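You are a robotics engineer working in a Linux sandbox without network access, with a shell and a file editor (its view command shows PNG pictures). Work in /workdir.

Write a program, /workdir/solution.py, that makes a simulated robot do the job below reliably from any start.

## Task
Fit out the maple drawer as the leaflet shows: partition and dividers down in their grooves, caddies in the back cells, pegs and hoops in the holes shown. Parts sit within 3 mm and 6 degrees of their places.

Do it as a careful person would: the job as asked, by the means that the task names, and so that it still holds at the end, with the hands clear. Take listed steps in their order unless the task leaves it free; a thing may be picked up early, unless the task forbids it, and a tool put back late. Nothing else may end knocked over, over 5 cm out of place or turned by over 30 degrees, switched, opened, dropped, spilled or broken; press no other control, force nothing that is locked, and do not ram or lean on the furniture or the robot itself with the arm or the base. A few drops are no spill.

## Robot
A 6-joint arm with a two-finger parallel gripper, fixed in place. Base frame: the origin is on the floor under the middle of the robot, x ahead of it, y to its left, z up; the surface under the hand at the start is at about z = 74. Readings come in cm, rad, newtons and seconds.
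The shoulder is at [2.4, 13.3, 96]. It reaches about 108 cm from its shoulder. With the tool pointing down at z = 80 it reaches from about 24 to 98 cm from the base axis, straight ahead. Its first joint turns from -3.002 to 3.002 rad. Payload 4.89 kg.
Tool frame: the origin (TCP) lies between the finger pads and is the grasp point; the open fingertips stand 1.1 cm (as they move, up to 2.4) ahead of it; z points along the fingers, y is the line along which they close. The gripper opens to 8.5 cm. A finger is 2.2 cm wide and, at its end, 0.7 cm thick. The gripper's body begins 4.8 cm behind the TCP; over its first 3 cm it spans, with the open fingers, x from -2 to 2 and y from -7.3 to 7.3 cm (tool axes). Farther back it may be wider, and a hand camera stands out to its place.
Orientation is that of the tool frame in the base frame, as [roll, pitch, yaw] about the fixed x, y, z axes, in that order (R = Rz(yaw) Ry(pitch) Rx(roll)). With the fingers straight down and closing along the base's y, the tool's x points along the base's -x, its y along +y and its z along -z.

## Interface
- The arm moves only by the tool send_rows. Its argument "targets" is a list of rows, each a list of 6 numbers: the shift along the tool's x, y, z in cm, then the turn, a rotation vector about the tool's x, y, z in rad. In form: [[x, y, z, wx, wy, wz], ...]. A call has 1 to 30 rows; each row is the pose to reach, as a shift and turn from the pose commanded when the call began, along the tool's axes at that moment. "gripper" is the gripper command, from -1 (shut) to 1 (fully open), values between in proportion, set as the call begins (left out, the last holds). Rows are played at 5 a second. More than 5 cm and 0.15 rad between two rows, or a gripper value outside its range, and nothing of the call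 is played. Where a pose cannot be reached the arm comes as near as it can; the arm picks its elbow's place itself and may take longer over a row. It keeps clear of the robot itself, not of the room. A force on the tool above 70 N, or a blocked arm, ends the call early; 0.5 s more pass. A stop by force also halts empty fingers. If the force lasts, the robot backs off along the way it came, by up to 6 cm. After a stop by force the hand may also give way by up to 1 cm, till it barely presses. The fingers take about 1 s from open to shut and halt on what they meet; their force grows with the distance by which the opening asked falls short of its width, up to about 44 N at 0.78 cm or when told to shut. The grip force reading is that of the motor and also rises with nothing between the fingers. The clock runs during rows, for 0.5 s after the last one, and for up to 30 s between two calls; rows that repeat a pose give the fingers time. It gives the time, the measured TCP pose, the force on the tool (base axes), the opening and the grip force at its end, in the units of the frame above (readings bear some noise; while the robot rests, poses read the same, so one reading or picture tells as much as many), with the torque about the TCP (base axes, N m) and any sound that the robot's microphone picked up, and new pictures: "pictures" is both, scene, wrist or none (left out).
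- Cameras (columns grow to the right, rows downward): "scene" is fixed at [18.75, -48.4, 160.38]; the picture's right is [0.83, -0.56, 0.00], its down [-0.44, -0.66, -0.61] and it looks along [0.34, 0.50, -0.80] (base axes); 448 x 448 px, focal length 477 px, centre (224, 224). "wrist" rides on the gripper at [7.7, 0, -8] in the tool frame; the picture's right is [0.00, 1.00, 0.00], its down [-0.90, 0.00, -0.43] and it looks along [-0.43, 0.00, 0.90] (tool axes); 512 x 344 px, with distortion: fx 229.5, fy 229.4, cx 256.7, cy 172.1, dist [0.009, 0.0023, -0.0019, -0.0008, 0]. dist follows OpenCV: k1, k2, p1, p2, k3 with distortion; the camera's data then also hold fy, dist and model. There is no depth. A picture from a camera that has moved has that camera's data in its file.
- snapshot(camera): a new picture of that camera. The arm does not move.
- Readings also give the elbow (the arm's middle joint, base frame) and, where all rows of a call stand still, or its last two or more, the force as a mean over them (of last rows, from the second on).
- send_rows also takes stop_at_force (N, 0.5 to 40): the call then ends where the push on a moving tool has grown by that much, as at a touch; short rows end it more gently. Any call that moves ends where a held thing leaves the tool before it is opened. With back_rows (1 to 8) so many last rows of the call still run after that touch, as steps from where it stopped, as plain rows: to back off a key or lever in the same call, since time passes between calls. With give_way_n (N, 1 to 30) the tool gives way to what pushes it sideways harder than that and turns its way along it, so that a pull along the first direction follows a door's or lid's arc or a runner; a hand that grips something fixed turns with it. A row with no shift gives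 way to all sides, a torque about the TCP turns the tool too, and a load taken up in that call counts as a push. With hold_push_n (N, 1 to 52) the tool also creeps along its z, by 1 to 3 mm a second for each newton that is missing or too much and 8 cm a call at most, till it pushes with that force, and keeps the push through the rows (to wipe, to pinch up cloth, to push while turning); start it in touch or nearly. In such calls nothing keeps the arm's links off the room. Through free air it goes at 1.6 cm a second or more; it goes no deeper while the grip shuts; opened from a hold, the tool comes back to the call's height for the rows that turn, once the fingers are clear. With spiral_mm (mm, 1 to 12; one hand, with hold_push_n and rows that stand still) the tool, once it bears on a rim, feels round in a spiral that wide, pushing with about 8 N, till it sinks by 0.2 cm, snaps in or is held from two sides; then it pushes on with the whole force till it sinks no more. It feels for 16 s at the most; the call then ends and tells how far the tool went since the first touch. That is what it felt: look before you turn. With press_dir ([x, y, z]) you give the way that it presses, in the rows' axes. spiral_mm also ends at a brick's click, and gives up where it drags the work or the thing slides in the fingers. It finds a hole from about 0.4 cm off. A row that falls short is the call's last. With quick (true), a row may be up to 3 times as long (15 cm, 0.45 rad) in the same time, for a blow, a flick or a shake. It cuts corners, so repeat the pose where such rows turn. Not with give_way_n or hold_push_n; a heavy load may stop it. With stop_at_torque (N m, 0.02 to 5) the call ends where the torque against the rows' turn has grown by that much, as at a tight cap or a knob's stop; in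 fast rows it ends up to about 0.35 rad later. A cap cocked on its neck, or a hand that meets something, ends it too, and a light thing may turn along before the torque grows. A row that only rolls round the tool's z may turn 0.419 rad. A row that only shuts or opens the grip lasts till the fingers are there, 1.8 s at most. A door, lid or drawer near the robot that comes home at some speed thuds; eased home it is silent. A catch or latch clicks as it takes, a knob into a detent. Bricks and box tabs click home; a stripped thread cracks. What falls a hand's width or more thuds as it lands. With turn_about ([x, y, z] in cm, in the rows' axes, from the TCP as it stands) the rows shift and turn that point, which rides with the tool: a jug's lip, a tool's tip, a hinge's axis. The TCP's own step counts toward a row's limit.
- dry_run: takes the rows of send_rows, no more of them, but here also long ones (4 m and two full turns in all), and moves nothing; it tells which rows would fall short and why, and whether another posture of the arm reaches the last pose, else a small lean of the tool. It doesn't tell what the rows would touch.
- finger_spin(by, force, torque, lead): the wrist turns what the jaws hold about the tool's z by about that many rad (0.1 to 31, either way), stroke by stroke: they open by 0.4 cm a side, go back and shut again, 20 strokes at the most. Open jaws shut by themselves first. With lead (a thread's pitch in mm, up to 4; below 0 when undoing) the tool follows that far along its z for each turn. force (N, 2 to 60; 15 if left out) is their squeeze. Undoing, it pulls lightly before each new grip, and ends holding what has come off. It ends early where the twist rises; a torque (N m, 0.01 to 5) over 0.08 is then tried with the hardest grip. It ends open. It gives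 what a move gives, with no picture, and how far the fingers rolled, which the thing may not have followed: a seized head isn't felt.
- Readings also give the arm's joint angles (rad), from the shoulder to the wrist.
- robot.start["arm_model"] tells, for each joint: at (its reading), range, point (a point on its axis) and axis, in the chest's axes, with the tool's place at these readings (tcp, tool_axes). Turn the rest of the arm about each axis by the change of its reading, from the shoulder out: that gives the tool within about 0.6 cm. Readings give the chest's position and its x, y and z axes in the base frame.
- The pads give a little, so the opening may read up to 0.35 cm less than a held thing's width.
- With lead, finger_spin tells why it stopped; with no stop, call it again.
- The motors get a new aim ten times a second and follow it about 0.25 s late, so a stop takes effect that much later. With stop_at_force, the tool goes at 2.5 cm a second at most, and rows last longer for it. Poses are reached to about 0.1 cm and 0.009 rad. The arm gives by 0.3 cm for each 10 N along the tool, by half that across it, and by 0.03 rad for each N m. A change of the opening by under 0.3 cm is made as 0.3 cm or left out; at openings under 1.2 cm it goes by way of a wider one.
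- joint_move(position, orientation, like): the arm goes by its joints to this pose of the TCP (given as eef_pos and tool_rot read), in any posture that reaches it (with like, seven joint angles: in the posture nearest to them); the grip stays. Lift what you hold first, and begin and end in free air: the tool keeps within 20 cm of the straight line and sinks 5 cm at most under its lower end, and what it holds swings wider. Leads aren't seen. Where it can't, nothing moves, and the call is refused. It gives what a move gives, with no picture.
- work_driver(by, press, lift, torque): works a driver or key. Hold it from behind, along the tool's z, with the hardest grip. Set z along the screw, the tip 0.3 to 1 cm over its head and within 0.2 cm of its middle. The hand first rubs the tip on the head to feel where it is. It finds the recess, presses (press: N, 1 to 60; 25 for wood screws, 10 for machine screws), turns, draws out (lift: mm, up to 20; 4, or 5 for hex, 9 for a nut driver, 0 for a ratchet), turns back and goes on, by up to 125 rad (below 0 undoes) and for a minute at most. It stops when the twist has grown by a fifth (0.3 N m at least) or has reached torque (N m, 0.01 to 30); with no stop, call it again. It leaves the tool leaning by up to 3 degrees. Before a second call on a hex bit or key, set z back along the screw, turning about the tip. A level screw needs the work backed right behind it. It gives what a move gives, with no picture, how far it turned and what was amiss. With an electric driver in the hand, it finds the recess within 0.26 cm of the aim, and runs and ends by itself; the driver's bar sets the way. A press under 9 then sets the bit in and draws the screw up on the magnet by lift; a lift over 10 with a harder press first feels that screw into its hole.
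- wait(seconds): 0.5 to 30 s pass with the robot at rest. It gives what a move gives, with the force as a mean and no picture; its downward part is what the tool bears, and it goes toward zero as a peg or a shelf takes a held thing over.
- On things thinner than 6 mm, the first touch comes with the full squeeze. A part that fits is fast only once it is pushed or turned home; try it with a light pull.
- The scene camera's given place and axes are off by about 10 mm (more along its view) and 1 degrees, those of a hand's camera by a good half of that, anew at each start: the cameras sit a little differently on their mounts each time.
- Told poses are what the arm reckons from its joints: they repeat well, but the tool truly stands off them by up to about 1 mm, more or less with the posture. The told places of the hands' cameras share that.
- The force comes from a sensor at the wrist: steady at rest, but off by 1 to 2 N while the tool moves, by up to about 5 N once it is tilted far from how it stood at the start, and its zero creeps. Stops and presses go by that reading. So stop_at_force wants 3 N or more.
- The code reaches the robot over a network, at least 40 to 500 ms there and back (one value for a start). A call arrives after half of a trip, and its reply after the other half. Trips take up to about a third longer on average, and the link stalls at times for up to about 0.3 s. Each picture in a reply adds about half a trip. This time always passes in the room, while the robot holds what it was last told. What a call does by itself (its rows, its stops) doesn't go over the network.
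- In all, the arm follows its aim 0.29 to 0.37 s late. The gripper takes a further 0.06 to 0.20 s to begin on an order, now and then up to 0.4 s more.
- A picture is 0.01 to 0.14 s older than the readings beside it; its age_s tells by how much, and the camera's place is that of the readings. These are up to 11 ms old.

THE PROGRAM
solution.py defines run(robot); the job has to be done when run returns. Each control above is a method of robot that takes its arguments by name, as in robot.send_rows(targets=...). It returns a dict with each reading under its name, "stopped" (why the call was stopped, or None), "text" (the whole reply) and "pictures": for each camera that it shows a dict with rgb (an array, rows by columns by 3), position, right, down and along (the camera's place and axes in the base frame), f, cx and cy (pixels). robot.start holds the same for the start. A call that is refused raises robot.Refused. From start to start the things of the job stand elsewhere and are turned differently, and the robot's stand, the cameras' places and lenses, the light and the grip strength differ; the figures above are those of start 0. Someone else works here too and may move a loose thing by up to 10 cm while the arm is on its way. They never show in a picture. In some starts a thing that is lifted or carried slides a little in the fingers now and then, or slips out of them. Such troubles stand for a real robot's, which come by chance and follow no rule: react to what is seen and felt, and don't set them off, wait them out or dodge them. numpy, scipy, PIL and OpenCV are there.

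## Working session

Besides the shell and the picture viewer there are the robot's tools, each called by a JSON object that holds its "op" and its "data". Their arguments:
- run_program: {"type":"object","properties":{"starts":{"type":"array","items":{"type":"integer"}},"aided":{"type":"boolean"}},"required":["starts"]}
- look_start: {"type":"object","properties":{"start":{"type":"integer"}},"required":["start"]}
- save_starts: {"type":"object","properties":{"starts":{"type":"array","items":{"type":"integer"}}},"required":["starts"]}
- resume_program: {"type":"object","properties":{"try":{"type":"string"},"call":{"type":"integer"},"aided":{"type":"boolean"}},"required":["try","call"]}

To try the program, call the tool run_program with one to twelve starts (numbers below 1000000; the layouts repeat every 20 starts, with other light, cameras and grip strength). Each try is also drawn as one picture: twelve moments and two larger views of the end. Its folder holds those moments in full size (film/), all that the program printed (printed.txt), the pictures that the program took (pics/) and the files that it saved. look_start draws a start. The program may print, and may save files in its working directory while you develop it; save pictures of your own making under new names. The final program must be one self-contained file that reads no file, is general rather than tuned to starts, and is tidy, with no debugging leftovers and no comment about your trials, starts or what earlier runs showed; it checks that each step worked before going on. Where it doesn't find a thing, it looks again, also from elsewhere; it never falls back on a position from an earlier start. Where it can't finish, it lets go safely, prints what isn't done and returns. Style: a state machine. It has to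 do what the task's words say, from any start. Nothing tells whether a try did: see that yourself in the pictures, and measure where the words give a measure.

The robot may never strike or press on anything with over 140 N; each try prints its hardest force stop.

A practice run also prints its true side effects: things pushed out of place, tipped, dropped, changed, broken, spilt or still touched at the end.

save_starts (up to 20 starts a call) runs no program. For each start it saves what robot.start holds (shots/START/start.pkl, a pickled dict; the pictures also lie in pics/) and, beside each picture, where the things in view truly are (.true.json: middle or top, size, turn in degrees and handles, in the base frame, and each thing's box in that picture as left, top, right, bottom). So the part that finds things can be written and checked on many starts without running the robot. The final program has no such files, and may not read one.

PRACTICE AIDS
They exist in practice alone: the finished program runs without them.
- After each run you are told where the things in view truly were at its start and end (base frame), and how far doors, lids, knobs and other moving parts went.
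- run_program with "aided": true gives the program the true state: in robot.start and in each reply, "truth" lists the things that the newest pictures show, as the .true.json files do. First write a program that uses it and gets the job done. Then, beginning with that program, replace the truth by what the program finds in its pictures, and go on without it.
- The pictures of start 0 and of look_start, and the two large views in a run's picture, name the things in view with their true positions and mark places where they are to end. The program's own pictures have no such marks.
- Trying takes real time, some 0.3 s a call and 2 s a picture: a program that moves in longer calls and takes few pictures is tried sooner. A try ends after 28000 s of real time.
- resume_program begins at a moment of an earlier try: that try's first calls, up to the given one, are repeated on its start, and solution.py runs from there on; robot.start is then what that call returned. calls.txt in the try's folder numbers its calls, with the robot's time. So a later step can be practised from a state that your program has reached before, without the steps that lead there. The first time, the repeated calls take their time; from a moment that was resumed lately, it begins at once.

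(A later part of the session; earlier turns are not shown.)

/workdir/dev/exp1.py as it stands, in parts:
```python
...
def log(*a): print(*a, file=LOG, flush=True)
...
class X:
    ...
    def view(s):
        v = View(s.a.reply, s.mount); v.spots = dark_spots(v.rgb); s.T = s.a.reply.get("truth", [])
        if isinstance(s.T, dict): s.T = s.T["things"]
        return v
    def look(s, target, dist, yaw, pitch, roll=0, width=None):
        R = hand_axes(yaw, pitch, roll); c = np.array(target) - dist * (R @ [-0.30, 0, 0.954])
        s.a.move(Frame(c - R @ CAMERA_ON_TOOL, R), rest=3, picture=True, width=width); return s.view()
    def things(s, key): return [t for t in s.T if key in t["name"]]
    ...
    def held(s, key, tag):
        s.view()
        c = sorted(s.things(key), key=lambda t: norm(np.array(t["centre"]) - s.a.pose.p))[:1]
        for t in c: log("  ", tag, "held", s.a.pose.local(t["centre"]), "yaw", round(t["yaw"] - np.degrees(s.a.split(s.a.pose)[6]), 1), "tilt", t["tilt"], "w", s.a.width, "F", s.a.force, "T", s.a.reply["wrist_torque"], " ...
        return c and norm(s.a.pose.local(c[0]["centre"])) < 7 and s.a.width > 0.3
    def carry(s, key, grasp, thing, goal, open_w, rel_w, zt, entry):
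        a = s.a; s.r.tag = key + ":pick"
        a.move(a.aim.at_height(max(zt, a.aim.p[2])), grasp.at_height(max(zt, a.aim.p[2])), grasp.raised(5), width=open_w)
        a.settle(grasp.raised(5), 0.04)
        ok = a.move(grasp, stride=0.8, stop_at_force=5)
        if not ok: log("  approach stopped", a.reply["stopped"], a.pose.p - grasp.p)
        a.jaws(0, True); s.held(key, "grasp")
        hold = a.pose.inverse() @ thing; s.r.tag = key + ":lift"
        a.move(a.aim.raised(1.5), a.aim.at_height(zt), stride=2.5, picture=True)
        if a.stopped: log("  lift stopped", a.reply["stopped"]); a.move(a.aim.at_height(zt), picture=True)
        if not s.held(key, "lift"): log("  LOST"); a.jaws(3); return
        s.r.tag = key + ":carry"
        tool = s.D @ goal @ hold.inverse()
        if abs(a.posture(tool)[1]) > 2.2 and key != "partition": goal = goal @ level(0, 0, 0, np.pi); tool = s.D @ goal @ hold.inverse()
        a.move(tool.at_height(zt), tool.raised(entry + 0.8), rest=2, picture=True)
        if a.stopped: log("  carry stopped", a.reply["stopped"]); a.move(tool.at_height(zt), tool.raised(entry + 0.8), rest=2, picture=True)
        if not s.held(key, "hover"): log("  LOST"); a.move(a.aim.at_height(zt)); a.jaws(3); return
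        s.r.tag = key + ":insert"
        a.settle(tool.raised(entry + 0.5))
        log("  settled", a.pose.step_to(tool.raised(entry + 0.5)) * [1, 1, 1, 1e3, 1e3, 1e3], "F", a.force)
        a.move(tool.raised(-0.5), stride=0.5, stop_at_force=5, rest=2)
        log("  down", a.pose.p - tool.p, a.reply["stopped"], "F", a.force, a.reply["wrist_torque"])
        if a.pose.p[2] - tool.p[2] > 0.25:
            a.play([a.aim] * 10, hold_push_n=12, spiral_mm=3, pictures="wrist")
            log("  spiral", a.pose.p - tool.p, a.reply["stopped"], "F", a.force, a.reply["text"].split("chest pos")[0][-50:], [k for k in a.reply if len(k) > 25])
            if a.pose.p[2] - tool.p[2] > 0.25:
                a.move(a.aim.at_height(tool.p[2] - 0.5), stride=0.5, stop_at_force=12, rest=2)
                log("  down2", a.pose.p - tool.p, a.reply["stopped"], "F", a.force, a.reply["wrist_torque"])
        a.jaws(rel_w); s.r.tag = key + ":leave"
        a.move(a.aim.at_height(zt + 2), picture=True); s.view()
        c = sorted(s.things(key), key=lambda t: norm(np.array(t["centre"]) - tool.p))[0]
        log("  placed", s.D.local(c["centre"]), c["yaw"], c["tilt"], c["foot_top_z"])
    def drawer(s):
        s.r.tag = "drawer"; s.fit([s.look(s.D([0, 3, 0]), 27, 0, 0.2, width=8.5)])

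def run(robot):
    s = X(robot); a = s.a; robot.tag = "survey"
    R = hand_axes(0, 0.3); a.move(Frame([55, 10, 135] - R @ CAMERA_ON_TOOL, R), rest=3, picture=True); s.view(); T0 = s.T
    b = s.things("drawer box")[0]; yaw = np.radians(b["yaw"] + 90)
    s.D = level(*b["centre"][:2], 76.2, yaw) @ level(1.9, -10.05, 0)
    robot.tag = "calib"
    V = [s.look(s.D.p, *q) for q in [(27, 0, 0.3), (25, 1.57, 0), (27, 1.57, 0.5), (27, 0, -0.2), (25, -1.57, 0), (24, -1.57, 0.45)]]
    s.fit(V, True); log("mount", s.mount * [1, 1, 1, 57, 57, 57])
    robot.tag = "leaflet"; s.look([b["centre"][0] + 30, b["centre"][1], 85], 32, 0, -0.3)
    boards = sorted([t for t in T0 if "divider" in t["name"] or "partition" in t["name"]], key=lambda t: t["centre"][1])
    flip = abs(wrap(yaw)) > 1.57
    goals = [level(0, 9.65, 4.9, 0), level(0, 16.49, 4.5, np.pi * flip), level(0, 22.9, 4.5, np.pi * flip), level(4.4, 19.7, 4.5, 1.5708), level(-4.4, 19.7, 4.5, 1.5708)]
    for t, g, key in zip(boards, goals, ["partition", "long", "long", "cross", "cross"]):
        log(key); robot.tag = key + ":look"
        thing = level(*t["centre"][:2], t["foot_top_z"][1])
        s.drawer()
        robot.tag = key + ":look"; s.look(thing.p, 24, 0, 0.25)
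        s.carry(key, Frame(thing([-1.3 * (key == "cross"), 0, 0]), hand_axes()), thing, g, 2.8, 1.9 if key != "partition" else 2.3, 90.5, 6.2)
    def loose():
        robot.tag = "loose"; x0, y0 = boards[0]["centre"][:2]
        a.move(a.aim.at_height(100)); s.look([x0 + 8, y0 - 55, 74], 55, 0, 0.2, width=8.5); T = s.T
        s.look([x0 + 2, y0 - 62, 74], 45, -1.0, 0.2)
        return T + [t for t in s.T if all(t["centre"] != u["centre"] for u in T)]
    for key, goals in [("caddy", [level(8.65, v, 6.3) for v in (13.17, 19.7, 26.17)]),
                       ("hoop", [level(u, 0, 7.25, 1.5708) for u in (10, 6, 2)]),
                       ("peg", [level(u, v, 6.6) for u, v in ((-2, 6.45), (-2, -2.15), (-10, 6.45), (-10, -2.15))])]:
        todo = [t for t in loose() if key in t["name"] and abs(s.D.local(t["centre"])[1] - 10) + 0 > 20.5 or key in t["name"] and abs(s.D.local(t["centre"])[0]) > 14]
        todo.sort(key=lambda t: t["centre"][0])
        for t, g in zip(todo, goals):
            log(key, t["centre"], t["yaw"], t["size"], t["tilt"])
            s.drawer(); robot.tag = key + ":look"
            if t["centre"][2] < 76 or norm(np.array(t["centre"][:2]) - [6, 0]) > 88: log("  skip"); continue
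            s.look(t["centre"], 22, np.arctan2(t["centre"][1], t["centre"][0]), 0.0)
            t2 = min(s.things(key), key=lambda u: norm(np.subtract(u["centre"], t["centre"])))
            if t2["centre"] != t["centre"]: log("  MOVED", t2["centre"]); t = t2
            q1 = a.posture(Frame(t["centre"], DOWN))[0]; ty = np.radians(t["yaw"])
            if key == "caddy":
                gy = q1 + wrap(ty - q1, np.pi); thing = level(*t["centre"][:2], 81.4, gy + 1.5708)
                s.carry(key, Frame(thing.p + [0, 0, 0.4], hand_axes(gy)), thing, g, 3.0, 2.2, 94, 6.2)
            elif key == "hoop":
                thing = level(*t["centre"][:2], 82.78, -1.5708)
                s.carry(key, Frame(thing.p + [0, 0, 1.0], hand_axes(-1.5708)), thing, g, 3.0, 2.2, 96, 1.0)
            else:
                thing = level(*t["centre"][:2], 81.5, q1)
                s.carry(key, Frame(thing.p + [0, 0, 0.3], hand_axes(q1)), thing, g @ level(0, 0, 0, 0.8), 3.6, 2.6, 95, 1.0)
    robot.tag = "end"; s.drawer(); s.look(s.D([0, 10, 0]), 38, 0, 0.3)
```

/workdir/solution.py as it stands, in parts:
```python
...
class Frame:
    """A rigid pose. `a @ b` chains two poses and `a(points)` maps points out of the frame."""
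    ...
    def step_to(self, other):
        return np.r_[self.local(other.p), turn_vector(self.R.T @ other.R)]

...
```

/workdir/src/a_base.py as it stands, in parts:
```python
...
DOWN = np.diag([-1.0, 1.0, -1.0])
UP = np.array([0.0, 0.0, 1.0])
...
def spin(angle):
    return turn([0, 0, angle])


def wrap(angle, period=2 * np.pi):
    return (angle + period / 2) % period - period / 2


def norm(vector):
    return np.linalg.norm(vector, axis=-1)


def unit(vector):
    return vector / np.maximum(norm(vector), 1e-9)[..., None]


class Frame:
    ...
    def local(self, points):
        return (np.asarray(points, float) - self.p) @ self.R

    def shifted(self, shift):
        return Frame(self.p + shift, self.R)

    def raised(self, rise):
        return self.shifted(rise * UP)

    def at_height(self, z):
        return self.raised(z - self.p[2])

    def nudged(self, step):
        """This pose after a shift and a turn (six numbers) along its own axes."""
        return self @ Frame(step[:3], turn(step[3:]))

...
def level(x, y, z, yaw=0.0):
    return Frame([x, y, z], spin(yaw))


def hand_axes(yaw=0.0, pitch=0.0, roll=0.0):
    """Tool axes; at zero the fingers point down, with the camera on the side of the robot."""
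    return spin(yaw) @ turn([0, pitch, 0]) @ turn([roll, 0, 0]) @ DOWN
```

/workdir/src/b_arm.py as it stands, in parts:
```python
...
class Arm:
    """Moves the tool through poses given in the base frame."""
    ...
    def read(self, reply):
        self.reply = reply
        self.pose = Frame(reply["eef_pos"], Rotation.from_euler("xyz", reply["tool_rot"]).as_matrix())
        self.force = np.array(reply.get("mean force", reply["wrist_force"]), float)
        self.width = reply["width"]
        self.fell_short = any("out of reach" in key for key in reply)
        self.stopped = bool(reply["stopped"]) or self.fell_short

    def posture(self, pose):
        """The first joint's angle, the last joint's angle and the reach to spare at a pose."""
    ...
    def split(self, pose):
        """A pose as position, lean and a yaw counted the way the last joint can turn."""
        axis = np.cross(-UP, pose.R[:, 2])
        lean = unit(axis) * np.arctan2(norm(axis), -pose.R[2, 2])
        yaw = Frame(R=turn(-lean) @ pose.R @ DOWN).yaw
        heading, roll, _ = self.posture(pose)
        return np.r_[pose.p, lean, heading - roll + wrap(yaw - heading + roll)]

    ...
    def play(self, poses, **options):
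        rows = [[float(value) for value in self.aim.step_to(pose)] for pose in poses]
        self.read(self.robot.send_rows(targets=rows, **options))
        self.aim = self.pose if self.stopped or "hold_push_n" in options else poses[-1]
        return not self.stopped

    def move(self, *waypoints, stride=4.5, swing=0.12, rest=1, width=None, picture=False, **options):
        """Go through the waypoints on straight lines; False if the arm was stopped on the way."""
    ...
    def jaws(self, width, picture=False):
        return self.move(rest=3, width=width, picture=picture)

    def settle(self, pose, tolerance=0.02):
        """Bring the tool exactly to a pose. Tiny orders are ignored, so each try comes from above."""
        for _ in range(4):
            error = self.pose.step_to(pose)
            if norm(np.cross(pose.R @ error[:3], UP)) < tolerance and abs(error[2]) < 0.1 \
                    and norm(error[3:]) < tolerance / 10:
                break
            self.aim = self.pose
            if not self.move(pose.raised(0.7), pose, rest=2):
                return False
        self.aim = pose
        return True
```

View /workdir/runs/007_start21/film.png

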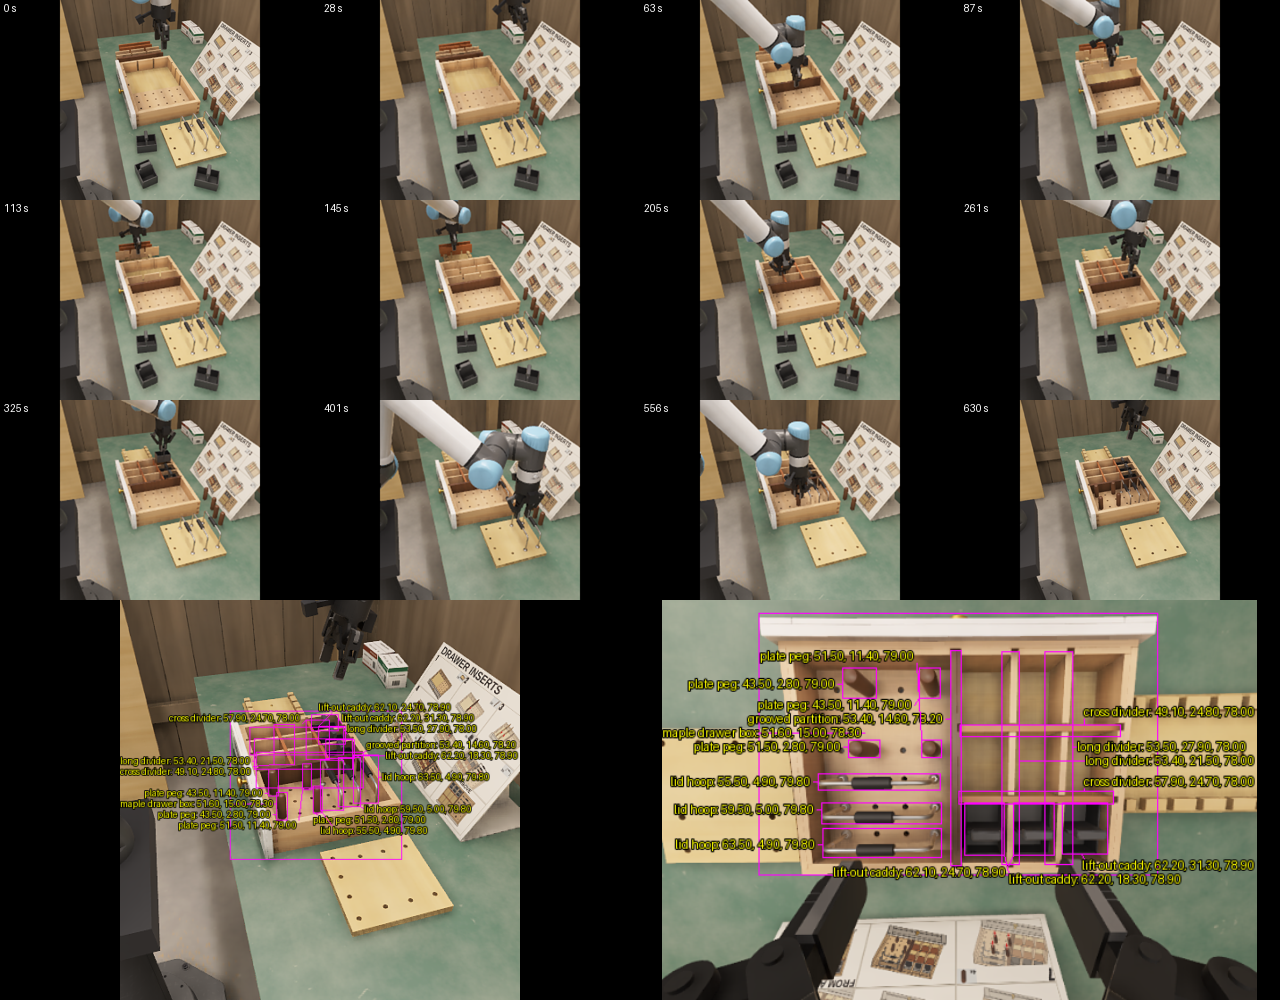

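```bash
cd /workdir; df -h . | tail -1; ls -l --time-style=full-iso runs/007_start21 solution.py dev/exp1.py | cut -c30-; du -sh runs/007_start21/*; cat > dev/showc.py <<'E'
import pickle,cv2,numpy as np,sys,glob
run=glob.glob(f'/workdir/runs/{sys.argv[1]}*')[-1]; sel=sys.argv[2]; sc=float(sys.argv[3]) if len(sys.argv)>3 else 1; cols=int(sys.argv[4]) if len(sys.argv)>4 else 3
C=pickle.load(open(run+'/calls.pkl','rb'))
P=[(i,c) for i,c in enumerate(C) if c[2].get('pictures')]
if sel=='list':
    print(' '.join(f'{i}:{c[3]}' for i,c in P)); sys.exit()
idx=eval(sel) if sel[0] in '[r' else [i for i,c in P if sel in c[3]]
ims=[]
for i in idx:
    if not C[i][2].get('pictures'): continue
    im=np.ascontiguousarray(C[i][2]['pictures']['wrist']['rgb'][:,:,::-1])
    im=cv2.resize(im,None,fx=sc,fy=sc,interpolation=cv2.INTER_CUBIC if sc>1 else cv2.INTER_AREA)
    cv2.putText(im,f'{i} {C[i][3]}',(5,18),0,0.55,(0,255,255),2); ims.append(im)
while len(ims)%cols: ims.append(ims[0]*0)
cv2.imwrite('/workdir/dev/t.png',np.vstack([np.hstack(ims[i:i+cols]) for i in range(0,len(ims),cols)]))
E
python dev/showc.py 007 list
```

```text
/dev/vda        252G  1.7G   80G   3% /
0 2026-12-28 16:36:57.188465536 +0000 dev/exp1.py
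3 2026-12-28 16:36:57.191807128 +0000 solution.py



9448 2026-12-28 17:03:41.124376000 +0000 calls.pkl
5917 1970-01-01 00:00:00.000000000 +0000 calls.txt
4096 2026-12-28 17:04:06.476377070 +0000 film
4735 1970-01-01 00:00:00.000000000 +0000 film.png
2275 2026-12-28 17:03:37.540375849 +0000 log.txt
2288 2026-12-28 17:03:41.041772150 +0000 pics
   0 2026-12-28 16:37:42.469024643 +0000 printed.txt
9993 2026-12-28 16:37:41.976277630 +0000 solution.py
58M	runs/007_start21/calls.pkl
8.0K	runs/007_start21/calls.txt
2.5M	runs/007_start21/film
1.3M	runs/007_start21/film.png
12K	runs/007_start21/log.txt
26M	runs/007_start21/pics
0	runs/007_start21/printed.txt
20K	runs/007_start21/solution.py
0: 1:survey 2:calib 3:calib 4:calib 5:calib 6:calib 7:calib 8:leaflet 9:drawer 10:partition:look 17:partition:pick 18:partition:lift 19:partition:carry 26:partition:leave 27:drawer 28:long:look 35:long:pick 36:long:lift 37:long:carry 44:long:leave 45:drawer 46:long:look 50:long:pick 51:long:lift 52:long:carry 59:long:leave 60:drawer 61:cross:look 64:cross:pick 65:cross:lift 66:cross:carry 73:cross:leave 74:drawer 75:cross:look 82:cross:pick 83:cross:lift 84:cross:carry 90:cross:insert 92:cross:leave 94:loose 95:loose 96:drawer 97:caddy:look 104:caddy:pick 105:caddy:lift 106:caddy:carry 113:caddy:leave 114:drawer 115:caddy:look 121:caddy:pick 122:caddy:lift 123:caddy:carry 130:caddy:leave 131:drawer 132:caddy:look 138:caddy:pick 139:caddy:lift 140:caddy:carry 147:caddy:leave 149:loose 150:loose 151:drawer 152:hoop:look 159:hoop:pick 160:hoop:lift 162:hoop:carry 168:hoop:insert 170:hoop:leave 171:drawer 172:hoop:look 179:hoop:pick 180:hoop:lift 182:hoop:carry 189:hoop:leave 190:drawer 191:hoop:look 194:hoop:pick 195:hoop:lift 197:hoop:carry 204:hoop:leave 206:loose 207:loose 208:drawer 209:peg:look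 216:peg:pick 217:peg:lift 218:peg:carry 224:peg:insert 226:peg:leave 227:drawer 228:peg:look 232:peg:pick 233:peg:lift 234:peg:carry 241:peg:leave 242:drawer 243:peg:look 246:peg:pick 247:peg:lift 248:peg:carry 255:peg:leave 256:drawer 257:peg:look 264:peg:pick 265:peg:lift 266:peg:carry 272:peg:insert 274:peg:leave 275:drawer 276:drawer
```

```bash
cd /workdir; for d in runs/005* runs/006* runs/004*; do echo $d $(stat -c '%y' $d/solution.py | cut -c12-19) $(stat -c '%y' $d/log.pkl | cut -c12-19) $(wc -l < $d/calls.txt) $(tail -1 $d/calls.txt); done; ls -l --time-style=full-iso runs/007_start21/pics | grep png | awk '{print substr($7,1,8), $9}' | awk 'NR%4==0' | tr '\n' ';'; python dev/showc.py 007 "[10,17,19,26,37,44,66,84,92,97,106,113]" 1 3
```

```text
runs/005_start100 16:20:28 16:21:13 10 10 24.6 s send_rows
runs/005_start101 16:20:54 16:21:36 10 10 25.6 s send_rows
runs/005_start102 16:20:28 16:21:13 10 10 24.2 s send_rows
runs/005_start103 16:20:02 16:20:45 10 10 22.4 s send_rows
runs/005_start104 16:20:03 16:20:42 10 10 20.0 s send_rows
runs/005_start105 16:20:03 16:20:51 10 10 25.2 s send_rows
runs/005_start106 16:20:27 16:21:13 10 10 25.3 s send_rows
runs/005_start107 16:20:24 16:21:12 10 10 26.9 s send_rows
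runs/005_start108 16:20:03 16:20:48 10 10 24.1 s send_rows
runs/005_start109 16:20:51 16:21:34 10 10 26.7 s send_rows
runs/006_start0 16:24:05 16:27:43 83 83 158.6 s send_rows
runs/004_start0 16:15:12 16:18:31 50 50 109.4 s send_rows
00:00:00 002_wrist.png;00:00:00 008_wrist.png;00:00:00 014_wrist.png;00:00:00 036_wrist.png;00:00:00 049_wrist.png;00:00:00 062_wrist.png;00:00:00 079_wrist.png;00:00:00 087_wrist.png;00:00:00 099_wrist.png;00:00:00 117_wrist.png;00:00:00 125_wrist.png;00:00:00 136_wrist.png;00:00:00 154_wrist.png;00:00:00 165_wrist.png;00:00:00 175_wrist.png;00:00:00 188_wrist.png;00:00:00 200_wrist.png;00:00:00 211_wrist.png;00:00:00 230_wrist.png;00:00:00 237_wrist.png;00:00:00 250_wrist.png;00:00:00 260_wrist.png;00:00:00 272_wrist.png;00:00:00 279_wrist.png;00:00:00 292_wrist.png;00:00:00 303_wrist.png;00:00:00 313_wrist.png;00:00:00 324_wrist.png;
```

View /workdir/dev/t.png

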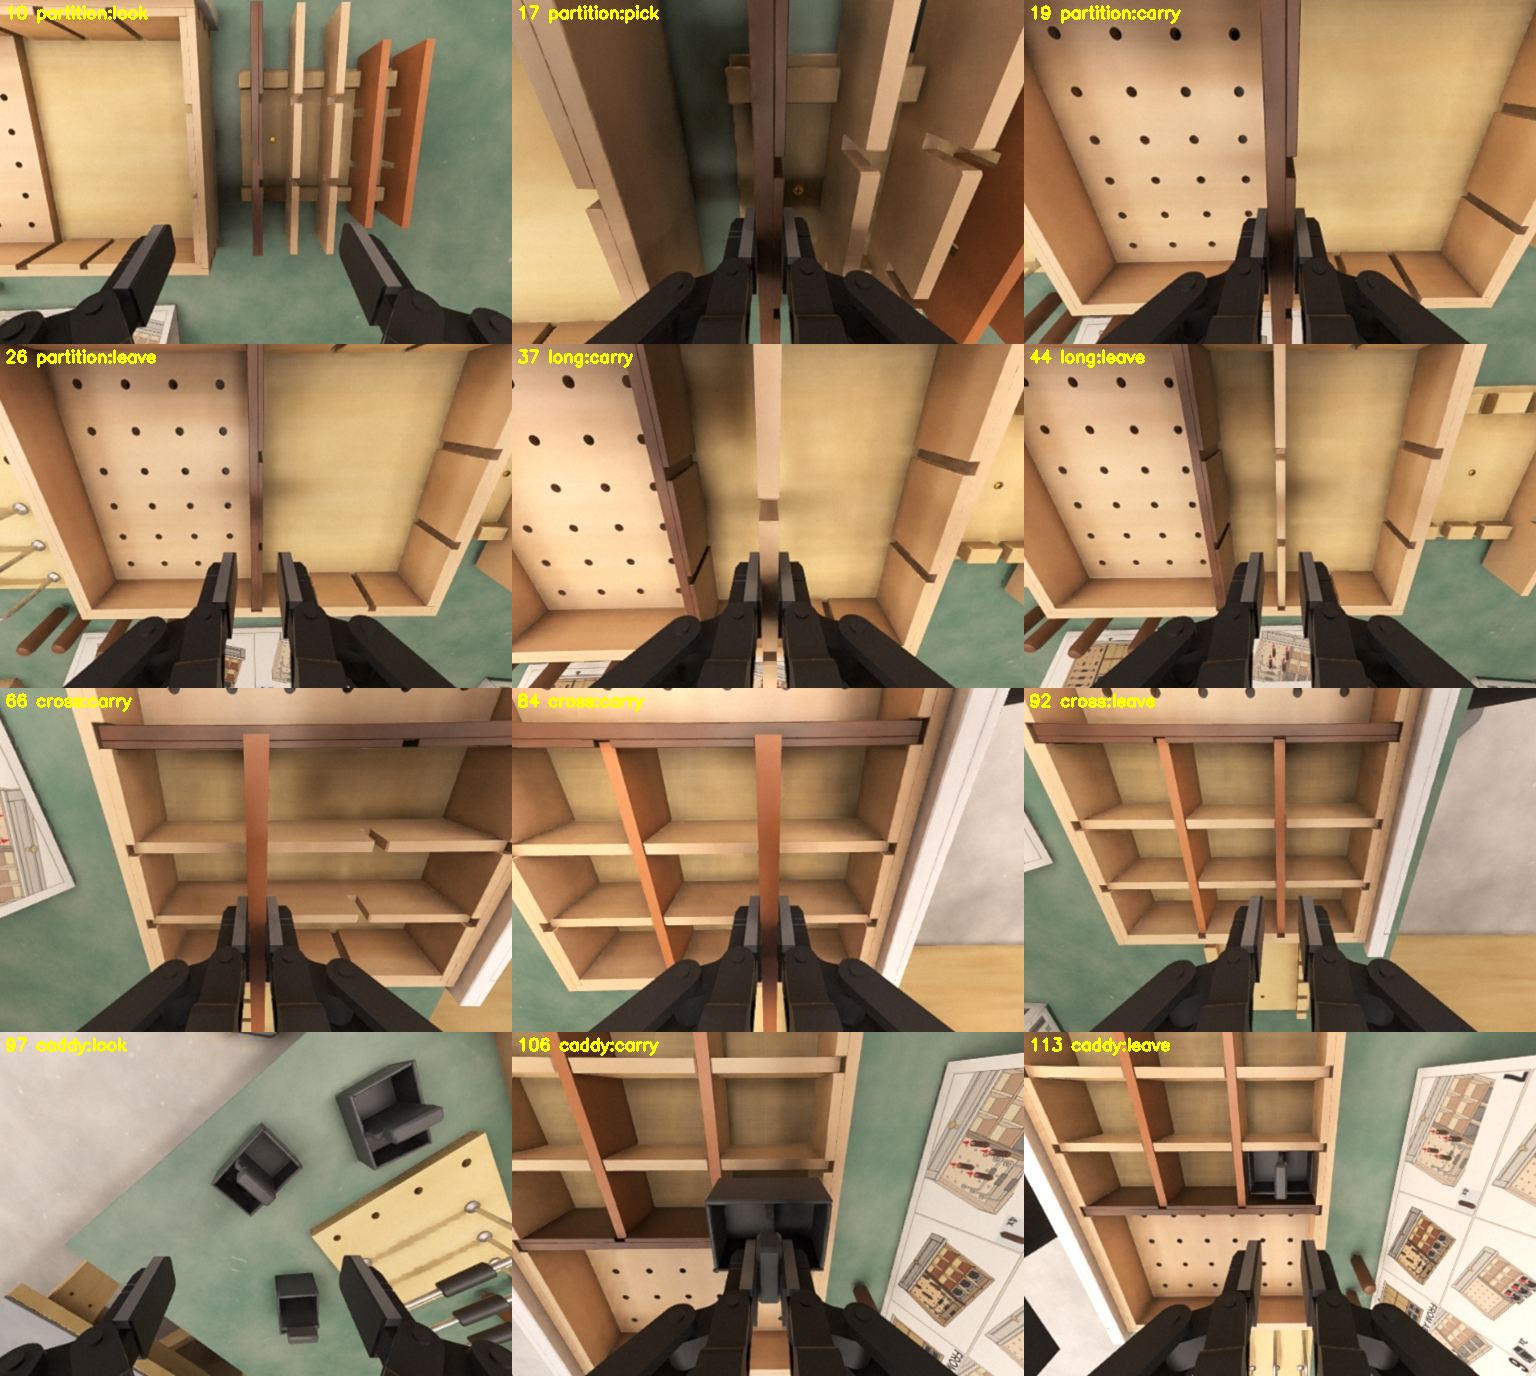

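```bash
cd /workdir; python dev/showc.py 007 "[152,159,162,170,197,209,216,218,248,274,8,276]" 1 3; ls runs/007_start21/pics | head -8; python - <<'E'
import pickle,numpy as np,sys
sys.path.insert(0,'.')
from solution import *
C=pickle.load(open('runs/007_start21/calls.pkl','rb'))
def P(r): return Frame(r["eef_pos"], Rotation.from_euler("xyz", r["tool_rot"]).as_matrix())
for a,b in [(19,24),(37,42),(84,89),(162,167),(266,271)]:
    for i in range(a+1,b):
        row=np.array(C[i][1]['targets'][-1]); got=P(C[i-1][2]).step_to(P(C[i][2]))
        print(i,row*[1,1,1,1e3,1e3,1e3],(got-row)*[1,1,1,1e3,1e3,1e3],np.array(C[i][2]['joint angles'])[[0,1,3,4,5,6]]*1000-np.array(C[i-1][2]['joint angles'])[[0,1,3,4,5,6]]*1000, C[i][2]['clock'])
    print()
print(C[224][2]['text'])
E
```

```text
000_scene.json
000_scene.png
000_wrist.json
000_wrist.png
001_wrist.json
001_wrist.png
002_wrist.json
002_wrist.png
20 [ 0.01  0.03  0.16  6.01  0.01 -0.74] [-0.   -0.01  0.02  1.99  2.99  0.77] [ 4.  7. -2.  2.  9.  6.] 53.2
21 [ 0.    0.01 -0.02 -1.99 -3.   -0.76] [-0.   -0.01 -0.01  1.99  3.    0.76] [ 0. -2.  0. -2.  0.  0.] 54.7
22 [ 0.    0.01  0.01 -1.99 -3.   -0.76] [-0.01  0.02 -0.03 -3.01 -7.    0.68] [-2. -5.  9. 14. -6. -4.] 56.2
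23 [ 0.01 -0.02  0.03  3.    7.01 -0.68] [-0.01  0.04  0.01  2.    3.99  0.76] [  3.   5.  -9. -14.   6.   4.] 57.6

38 [-0.13 -0.01  0.34 -1.15 -1.01 -7.52] [ 0.01  0.08  0.01  1.2   0.99 -1.48] [ 2.  9.  0.  8. -2. -7.] 88.5
39 [-0.01 -0.08 -0.01 -1.19 -1.    1.48] [-0.04 -0.03  0.    1.19  1.   -1.48] [-4.  0.  0.  0.  0. -2.] 90.0
40 [ 0.04  0.03 -0.   -1.19 -1.    1.48] [ 0.06 -0.03  0.    1.19  1.   -1.48] [ 2. -2.  1.  0.  0.  0.] 91.5
41 [-0.06  0.03 -0.   -1.19 -1.    1.48] [-0.1   0.03 -0.03  1.19  1.   -1.48] [ 0.  2. -5. -1.  0.  0.] 92.9

85 [ 0.   -0.11  0.15 -2.03  2.02 -4.14] [-0.01  0.01  0.02  0.96 -1.98 -3.86] [-1.  5.  0.  4.  0. -9.] 193.0
86 [ 0.01 -0.01 -0.02 -0.97  1.98  3.87] [-0.01  0.    0.    1.04 -2.02  4.13] [ 0.  0. -1. -2.  0.  9.] 194.5
87 [ 0.01 -0.   -0.   -1.03  2.03 -4.13] [-0.02 -0.02 -0.01 -0.05 -1.97 -4.87] [ 0.  0.  0. -2.  0. -9.] 195.9
88 [0.02 0.02 0.01 0.04 1.97 4.87] [ 0.04 -0.02  0.03 -2.    6.96  4.2 ] [ 3.  3. -4. -5.  7. 13.] 197.4

163 [-0.05  0.01  0.35 -2.02  5.01 -4.08] [-0.05 -0.09  0.   -0.    4.01 -4.9 ] [ 5.  9. -2.  5.  9. -1.] 375.2
164 [ 0.05  0.09 -0.    0.   -4.02  4.89] [ 0.03  0.06 -0.02  2.02 -5.    3.08] [-5. -3.  7.  4. -9.  3.] 376.7
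165 [-0.03 -0.06  0.02 -2.01  5.01 -3.08] [ 0.02  0.05 -0.05  0.02  3.99  4.1 ] [ 3.  0. -3. -4.  9.  4.] 378.1
166 [-0.02 -0.05  0.05  0.   -3.99 -4.11] [-0.04 -0.05  0.01 -8.99  2.06 -4.91] [  2.   5.  -9. -12.   0.  -9.] 379.6

267 [ 0.01  0.02  0.33 -2.   -4.99  0.87] [-0.   -0.01 -0.02  1.    4.99 -0.87] [ 0.  8.  6. 12.  0.  0.] 612.7
268 [ 0.    0.01  0.02 -1.   -4.99  0.87] [ 0.01 -0.01 -0.03 -3.   -2.01 -0.83] [-7. -3.  1.  0. -9. -7.] 614.2
269 [-0.01  0.01  0.03  3.    2.    0.82] [ 0.02  0.01  0.03 -3.   -2.   -0.82] [0. 2. 2. 2. 0. 0.] 615.6
270 [-0.02 -0.01 -0.03  3.    2.    0.82] [-0.02 -0.04 -0.01  9.    2.08  8.14] [ 7.  0.  2. 11.  9. 15.] 617.1

clock: 525.2
eef_pos: [51.57, 11.63, 82.92]
tool_rot: [-3.136, -0.002, -2.335]
wrist_force: [-1.8, -3.3, 7.3]
mean force: [0.18, -0.9, 7.55]
wrist_torque: [-0.18, -0.09, 0.01]
width: 1.96
gripper_force: 25.8
joint angles: [-0.037, 0.239, 0.0, 2.211, 2.452, 1.574, -0.843]
elbow: [16.09, 0.29, 137.3]
joints allow a turn about the tool's z of: [3.84, -2.094]
the tool went since the first touch: [0.12, 0.18, -0.19]
chest position: [-0.02, -0.0, 96.0]
chest axes: [[1.0, 0.0, 0.0002], [0.0, 1.0, 0.0001], [-0.0002, -0.0001, 1.0]]
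```

View /workdir/dev/t.png

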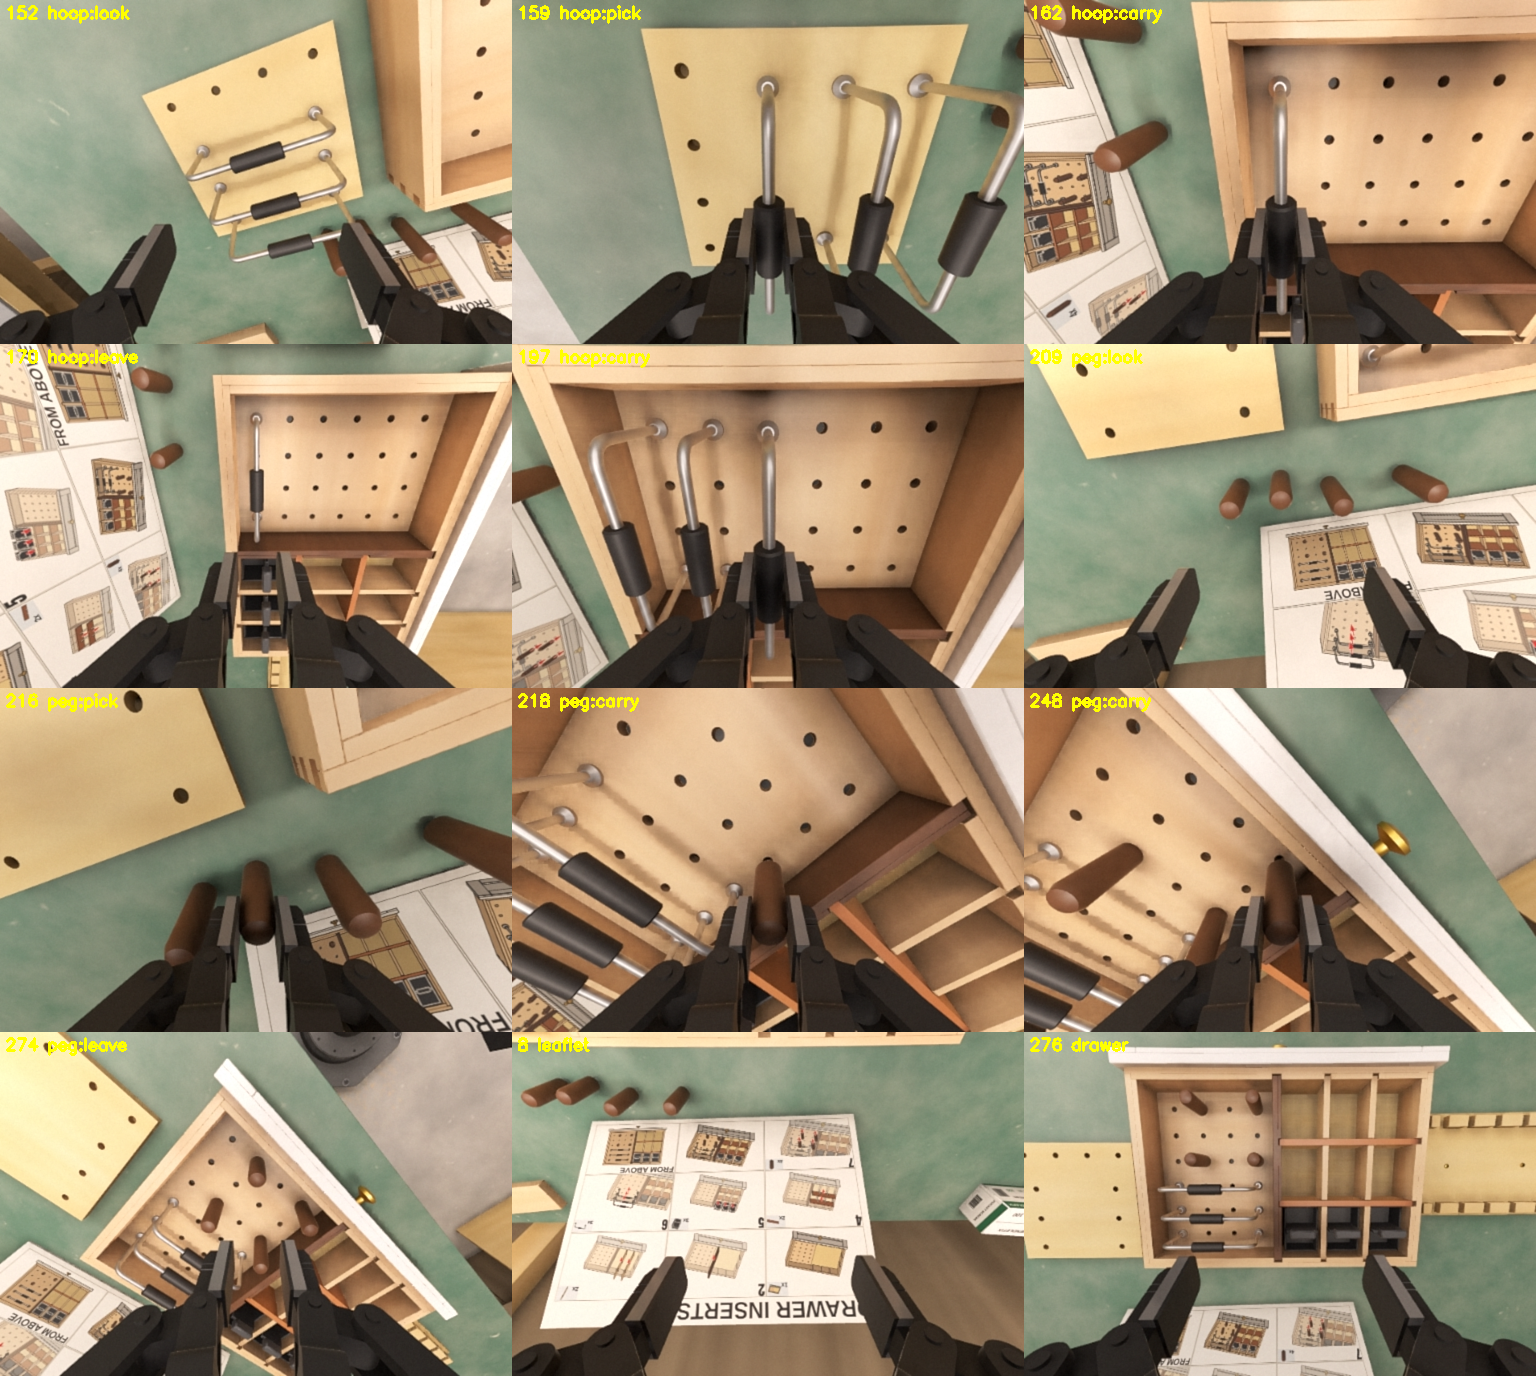

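```bash
cd /workdir; cat > dev/tail.py <<'E'


# ---- development only
import pickle, time, traceback
class Recorder:
    def __init__(s, robot):
        s._r = robot; s.start = robot.start; s.Refused = robot.Refused; s.tag = ""; s.n = -1
        s.f = open("calls.pks", "wb"); s.put("start", {}, robot.start)
    def put(s, name, kw, r):
        s.n += 1; pickle.dump((name, kw, r, s.tag), s.f); s.f.flush()
    def __getattr__(s, name):
        f = getattr(s._r, name)
        def call(**kw):
            try:
                r = f(**kw)
            except Exception as e:
                s.put(name, kw, {"refused": str(e)}); raise
            s.put(name, kw, r); return r
        return call
_run = run
def run(robot):
    try:
        _run(Recorder(robot))
    except Exception:
        print(traceback.format_exc()[-900:])
E
cat > dev/rec.py <<'E'
import pickle,glob,os
def load(key):
    run=key if os.path.isdir(key) else sorted(glob.glob(f'/workdir/runs/*{key}*'))[-1]
    if os.path.exists(run+'/calls.pkl'): return pickle.load(open(run+'/calls.pkl','rb'))
    f=open(run+'/calls.pks','rb'); out=[]
    while True:
        try: out.append(pickle.load(f))
        except Exception: return out
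E
sed -i 's#^run=glob.glob.*; sel=#from rec import load\nsel=#; s#^C=pickle.*#C=load(sys.argv[1])#' dev/showc.py
python - <<'E'
import re
s=open('src/b_arm.py').read()
s=s.replace('''        self.aim = self.pose if self.stopped or "hold_push_n" in options else poses[-1]
''','''        if self.stopped and "on the row's line" in (self.reply["stopped"] or ""):
            way = unit(poses[-1].p - self.aim.p)
            self.aim = self.aim.shifted(way * ((self.pose.p - self.aim.p) @ way))
        else:
            self.aim = self.pose if self.stopped or "hold_push_n" in options else poses[-1]
''')
i=s.index('    def settle')
s=s[:i]+'''    def settle(self, pose, tolerance=0.03, lean=0.003):
        """Bring the tool exactly to a pose. The motors ignore tiny orders, so each try ends in a jerk."""
        for attempt in range(3):
            if not self.move(pose.raised(0.6) @ Frame(R=spin(0.03)), pose, rest=2):
                return False
            error = self.pose.step_to(pose)
            if norm(np.cross(pose.R @ error[:3], UP)) < tolerance and norm(error[3:]) < lean or attempt == 2:
                return True
            self.aim = self.pose

'''
open('src/b_arm.py','w').write(s)
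s=open('dev/exp1.py').read()
s=s.replace('''        a.move(a.aim.at_height(max(zt, a.aim.p[2])), grasp.at_height(max(zt, a.aim.p[2])), grasp.raised(5), width=open_w)
        a.settle(grasp.raised(5), 0.04)
        ok = a.move(grasp, stride=0.8, stop_at_force=5)''','''        a.move(grasp.raised(4), rest=0)
        a.settle(grasp.raised(3.2), 0.08, 0.006)
        ok = a.move(grasp, stride=0.8, stop_at_force=5)''')
s=s.replace('''        if not s.held(key, "lift"): log("  LOST"); a.jaws(3); return''','''        if not s.held(key, "lift"): return s.lost(key, zt)''')
s=s.replace('''        if not s.held(key, "hover"): log("  LOST"); a.move(a.aim.at_height(zt)); a.jaws(3); return''','''        if not s.held(key, "hover"): return s.lost(key, zt)
        b = s.things("drawer box")
        if b and b[0]["centre"] != s.box: log("  DRAWER MOVED", b[0]); s.box = b[0]["centre"]''')
s=s.replace('''        if a.stopped: log("  lift stopped", a.reply["stopped"]); a.move(a.aim.at_height(zt), picture=True)''','''        if a.stopped: log("  lift stopped", a.reply["stopped"], a.pose.p, a.width); s.held(key, "stop"); a.move(a.aim.at_height(zt), picture=True)''')
s=s.replace('''        if a.stopped: log("  carry stopped", a.reply["stopped"]); a.move(tool.at_height(zt), tool.raised(entry + 0.8), rest=2, picture=True)''','''        if a.stopped:
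            log("  carry stopped", a.reply["stopped"], a.pose.p, a.width)
            if not s.held(key, "stop"): return s.lost(key, zt)
            a.move(tool.at_height(zt), tool.raised(entry + 0.8), rest=2, picture=True)''')
s=s.replace('tool.raised(entry + 0.8)','tool.raised(entry + 1.6)')
s=s.replace('''        a.move(tool.raised(-0.5), stride=0.5, stop_at_force=5, rest=2)
        log("  down", a.pose.p - tool.p, a.reply["stopped"], "F", a.force, a.reply["wrist_torque"])''','''        a.move(tool.raised(-0.5), stride=0.5, stop_at_force=5, rest=2, picture=True)
        log("  down", a.pose.p - tool.p, (a.reply["stopped"] or "")[:60], "F", a.force, a.reply["wrist_torque"]); s.held(key, "down")''')
s=s.replace('''a.reply["text"].split("chest pos")[0][-50:], [k for k in a.reply if len(k) > 25])''','''a.reply.get("the tool went since the first touch"))''')
s=s.replace('''    def drawer(s):''','''    def lost(s, key, zt):
        a = s.a; s.r.tag = key + ":lost"; log("  LOST at", a.pose.p, [(k, a.reply[k]) for k in a.reply if "sound" in k or "hear" in k])
        a.move(a.aim.at_height(100), width=8.5); s.look([a.aim.p[0], a.aim.p[1], 76], 40, 0, 0.2)
        for t in s.things(key): log("    now", t["centre"], t["yaw"], t["tilt"], "in drawer frame", s.D.local(t["centre"]))
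    def approach(s, key, grasp, zt, w, t):
        a = s.a; s.r.tag = key + ":look"; z = max(zt, a.aim.p[2])
        a.move(a.aim.at_height(z), grasp.at_height(z), grasp.at_height(zt), width=w, rest=2, picture=True); s.view()
        t2 = min(s.things(key) or [t], key=lambda u: norm(np.subtract(u["centre"], t["centre"])))
        if norm(np.subtract(t2["centre"], t["centre"])) > 0.15: log("  MOVED", t, t2, a.reply["clock"])
        return t2
    def drawer(s):''')
s=s.replace('''yaw = np.radians(b["yaw"] + 90)''','''yaw = np.radians(b["yaw"] + 90); s.box = b["centre"]''')
s=s.replace('''[(27, 0, 0.3), (25, 1.57, 0), (27, 1.57, 0.5), (27, 0, -0.2), (25, -1.57, 0), (24, -1.57, 0.45)]''','''[(25, 1.4, 0), (27, 1.4, 0.5), (27, 0, -0.2), (24, -1.4, 0.4), (27, 0, 0.3)]''')
s=s.replace('''        s.drawer()
        robot.tag = key + ":look"; s.look(thing.p, 24, 0, 0.25)
''','''        if key == "partition": robot.tag = "rack"; s.look(thing.p + [0, 8, 0], 28, 0, 0.25)
        t = s.approach(key, Frame(thing([-1.3 * (key == "cross"), 0, 0]), hand_axes()), 91, 2.8, t); thing = level(*t["centre"][:2], t["foot_top_z"][1])
''')
s=s.replace('''            s.drawer(); robot.tag = key + ":look"
''','')
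s=s.replace('''            s.look(t["centre"], 22, np.arctan2(t["centre"][1], t["centre"][0]), 0.0)
            t2 = min(s.things(key), key=lambda u: norm(np.subtract(u["centre"], t["centre"])))
            if t2["centre"] != t["centre"]: log("  MOVED", t2["centre"]); t = t2
            q1 = a.posture(Frame(t["centre"], DOWN))[0]; ty = np.radians(t["yaw"])
''','''            for again in range(2):
                q1 = a.posture(Frame(t["centre"], DOWN))[0]; ty = np.radians(t["yaw"])
                others = np.array([u["centre"][:2] for u in ALL if "peg" in u["name"] and norm(np.subtract(u["centre"], t["centre"])) > 1] + [[0, 0]]) - t["centre"][:2]
                near = others[norm(others).argmin()]
                if key == "peg" and norm(near) < 7: q1 = q1 + wrap(np.arctan2(near[1], near[0]) - q1, np.pi)
                gy = {"caddy": q1 + wrap(ty - q1, np.pi), "hoop": -1.5708, "peg": q1}[key]
                t2 = s.approach(key, Frame(t["centre"], hand_axes(gy)), 92 + 2 * (key == "hoop"), 3.6 if key == "peg" else 3.0, t)
                if t2["centre"] == t["centre"]: break
                t = t2
''')
s=s.replace('''        todo = [t for t in loose() if''','''        s.drawer(); ALL = loose()
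        todo = [t for t in ALL if''')
s=s.replace('''    robot.tag = "end"; s.drawer(); ''','''    robot.tag = "end"; ''')
s=s.replace('''log("  spiral", a.pose.p - tool.p, a.reply["stopped"],''','''log("  spiral", a.pose.p - tool.p, (a.reply["stopped"] or "")[:90],''')
s=s.replace('''3.0, 2.2, 94, 6.2)''','''3.0, 2.2, 93, 6.2)''').replace('''3.0, 2.2, 96, 1.0)''','''3.0, 2.2, 95, 1.0)''').replace('''3.6, 2.6, 95, 1.0)''','''3.6, 2.6, 94, 1.0)''')
open('dev/exp1.py','w').write(s)
E
cat src/a_base.py src/b_arm.py src/c_camera.py dev/exp1.py dev/tail.py > solution.py
cat > dev/fake.py <<'E'
# kinematic stub: checks that a program runs through without exceptions
import sys,numpy as np; sys.path.insert(0,'/workdir'); sys.path.insert(0,'/workdir/dev')
from rec import load
import solution as S
from scipy.spatial.transform import Rotation
C=load('007')
class R:
    Refused=Exception
    def __init__(s): s.start=C[0][2]; s.aim=S.Arm(s).aim; s.n=0; s.t=0
    def send_rows(s,targets,**kw):
        assert len(targets)<=30
        T=np.array([[0]*6]+targets); d=np.diff(T,axis=0); assert S.norm(d[:,:3]).max()<=5 and S.norm(d[:,3:]).max()<=0.15,(d,)
        s.aim=s.aim.nudged(T[-1]); s.n+=1; s.t+=len(targets)*.2+.7
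        r=dict(C[s.n if s.n<8 else 9][2]); r['truth']=C[1][2]['truth']; r['eef_pos']=s.aim.p; r['tool_rot']=Rotation.from_matrix(s.aim.R).as_euler('xyz'); r['width']=1.0
        return r
S.X.held=lambda *a:True
r=R(); S.run(r); print(r.n,r.t)
E
cd /tmp && python /workdir/dev/fake.py; tail -3 log.txt
```

```text
196 432.00000000000045
  settled [ 0. -0. -0. -0.  0. -0.] F [-0.33 -0.61 -0.05]
  down [-0.   0.  -0.5]  F [-0.33 -0.61 -0.05] [0.03, 0.01, -0.01]
  placed [20.61 -2.62  1.47] 128.0 0 [74.0, 81.5]
```

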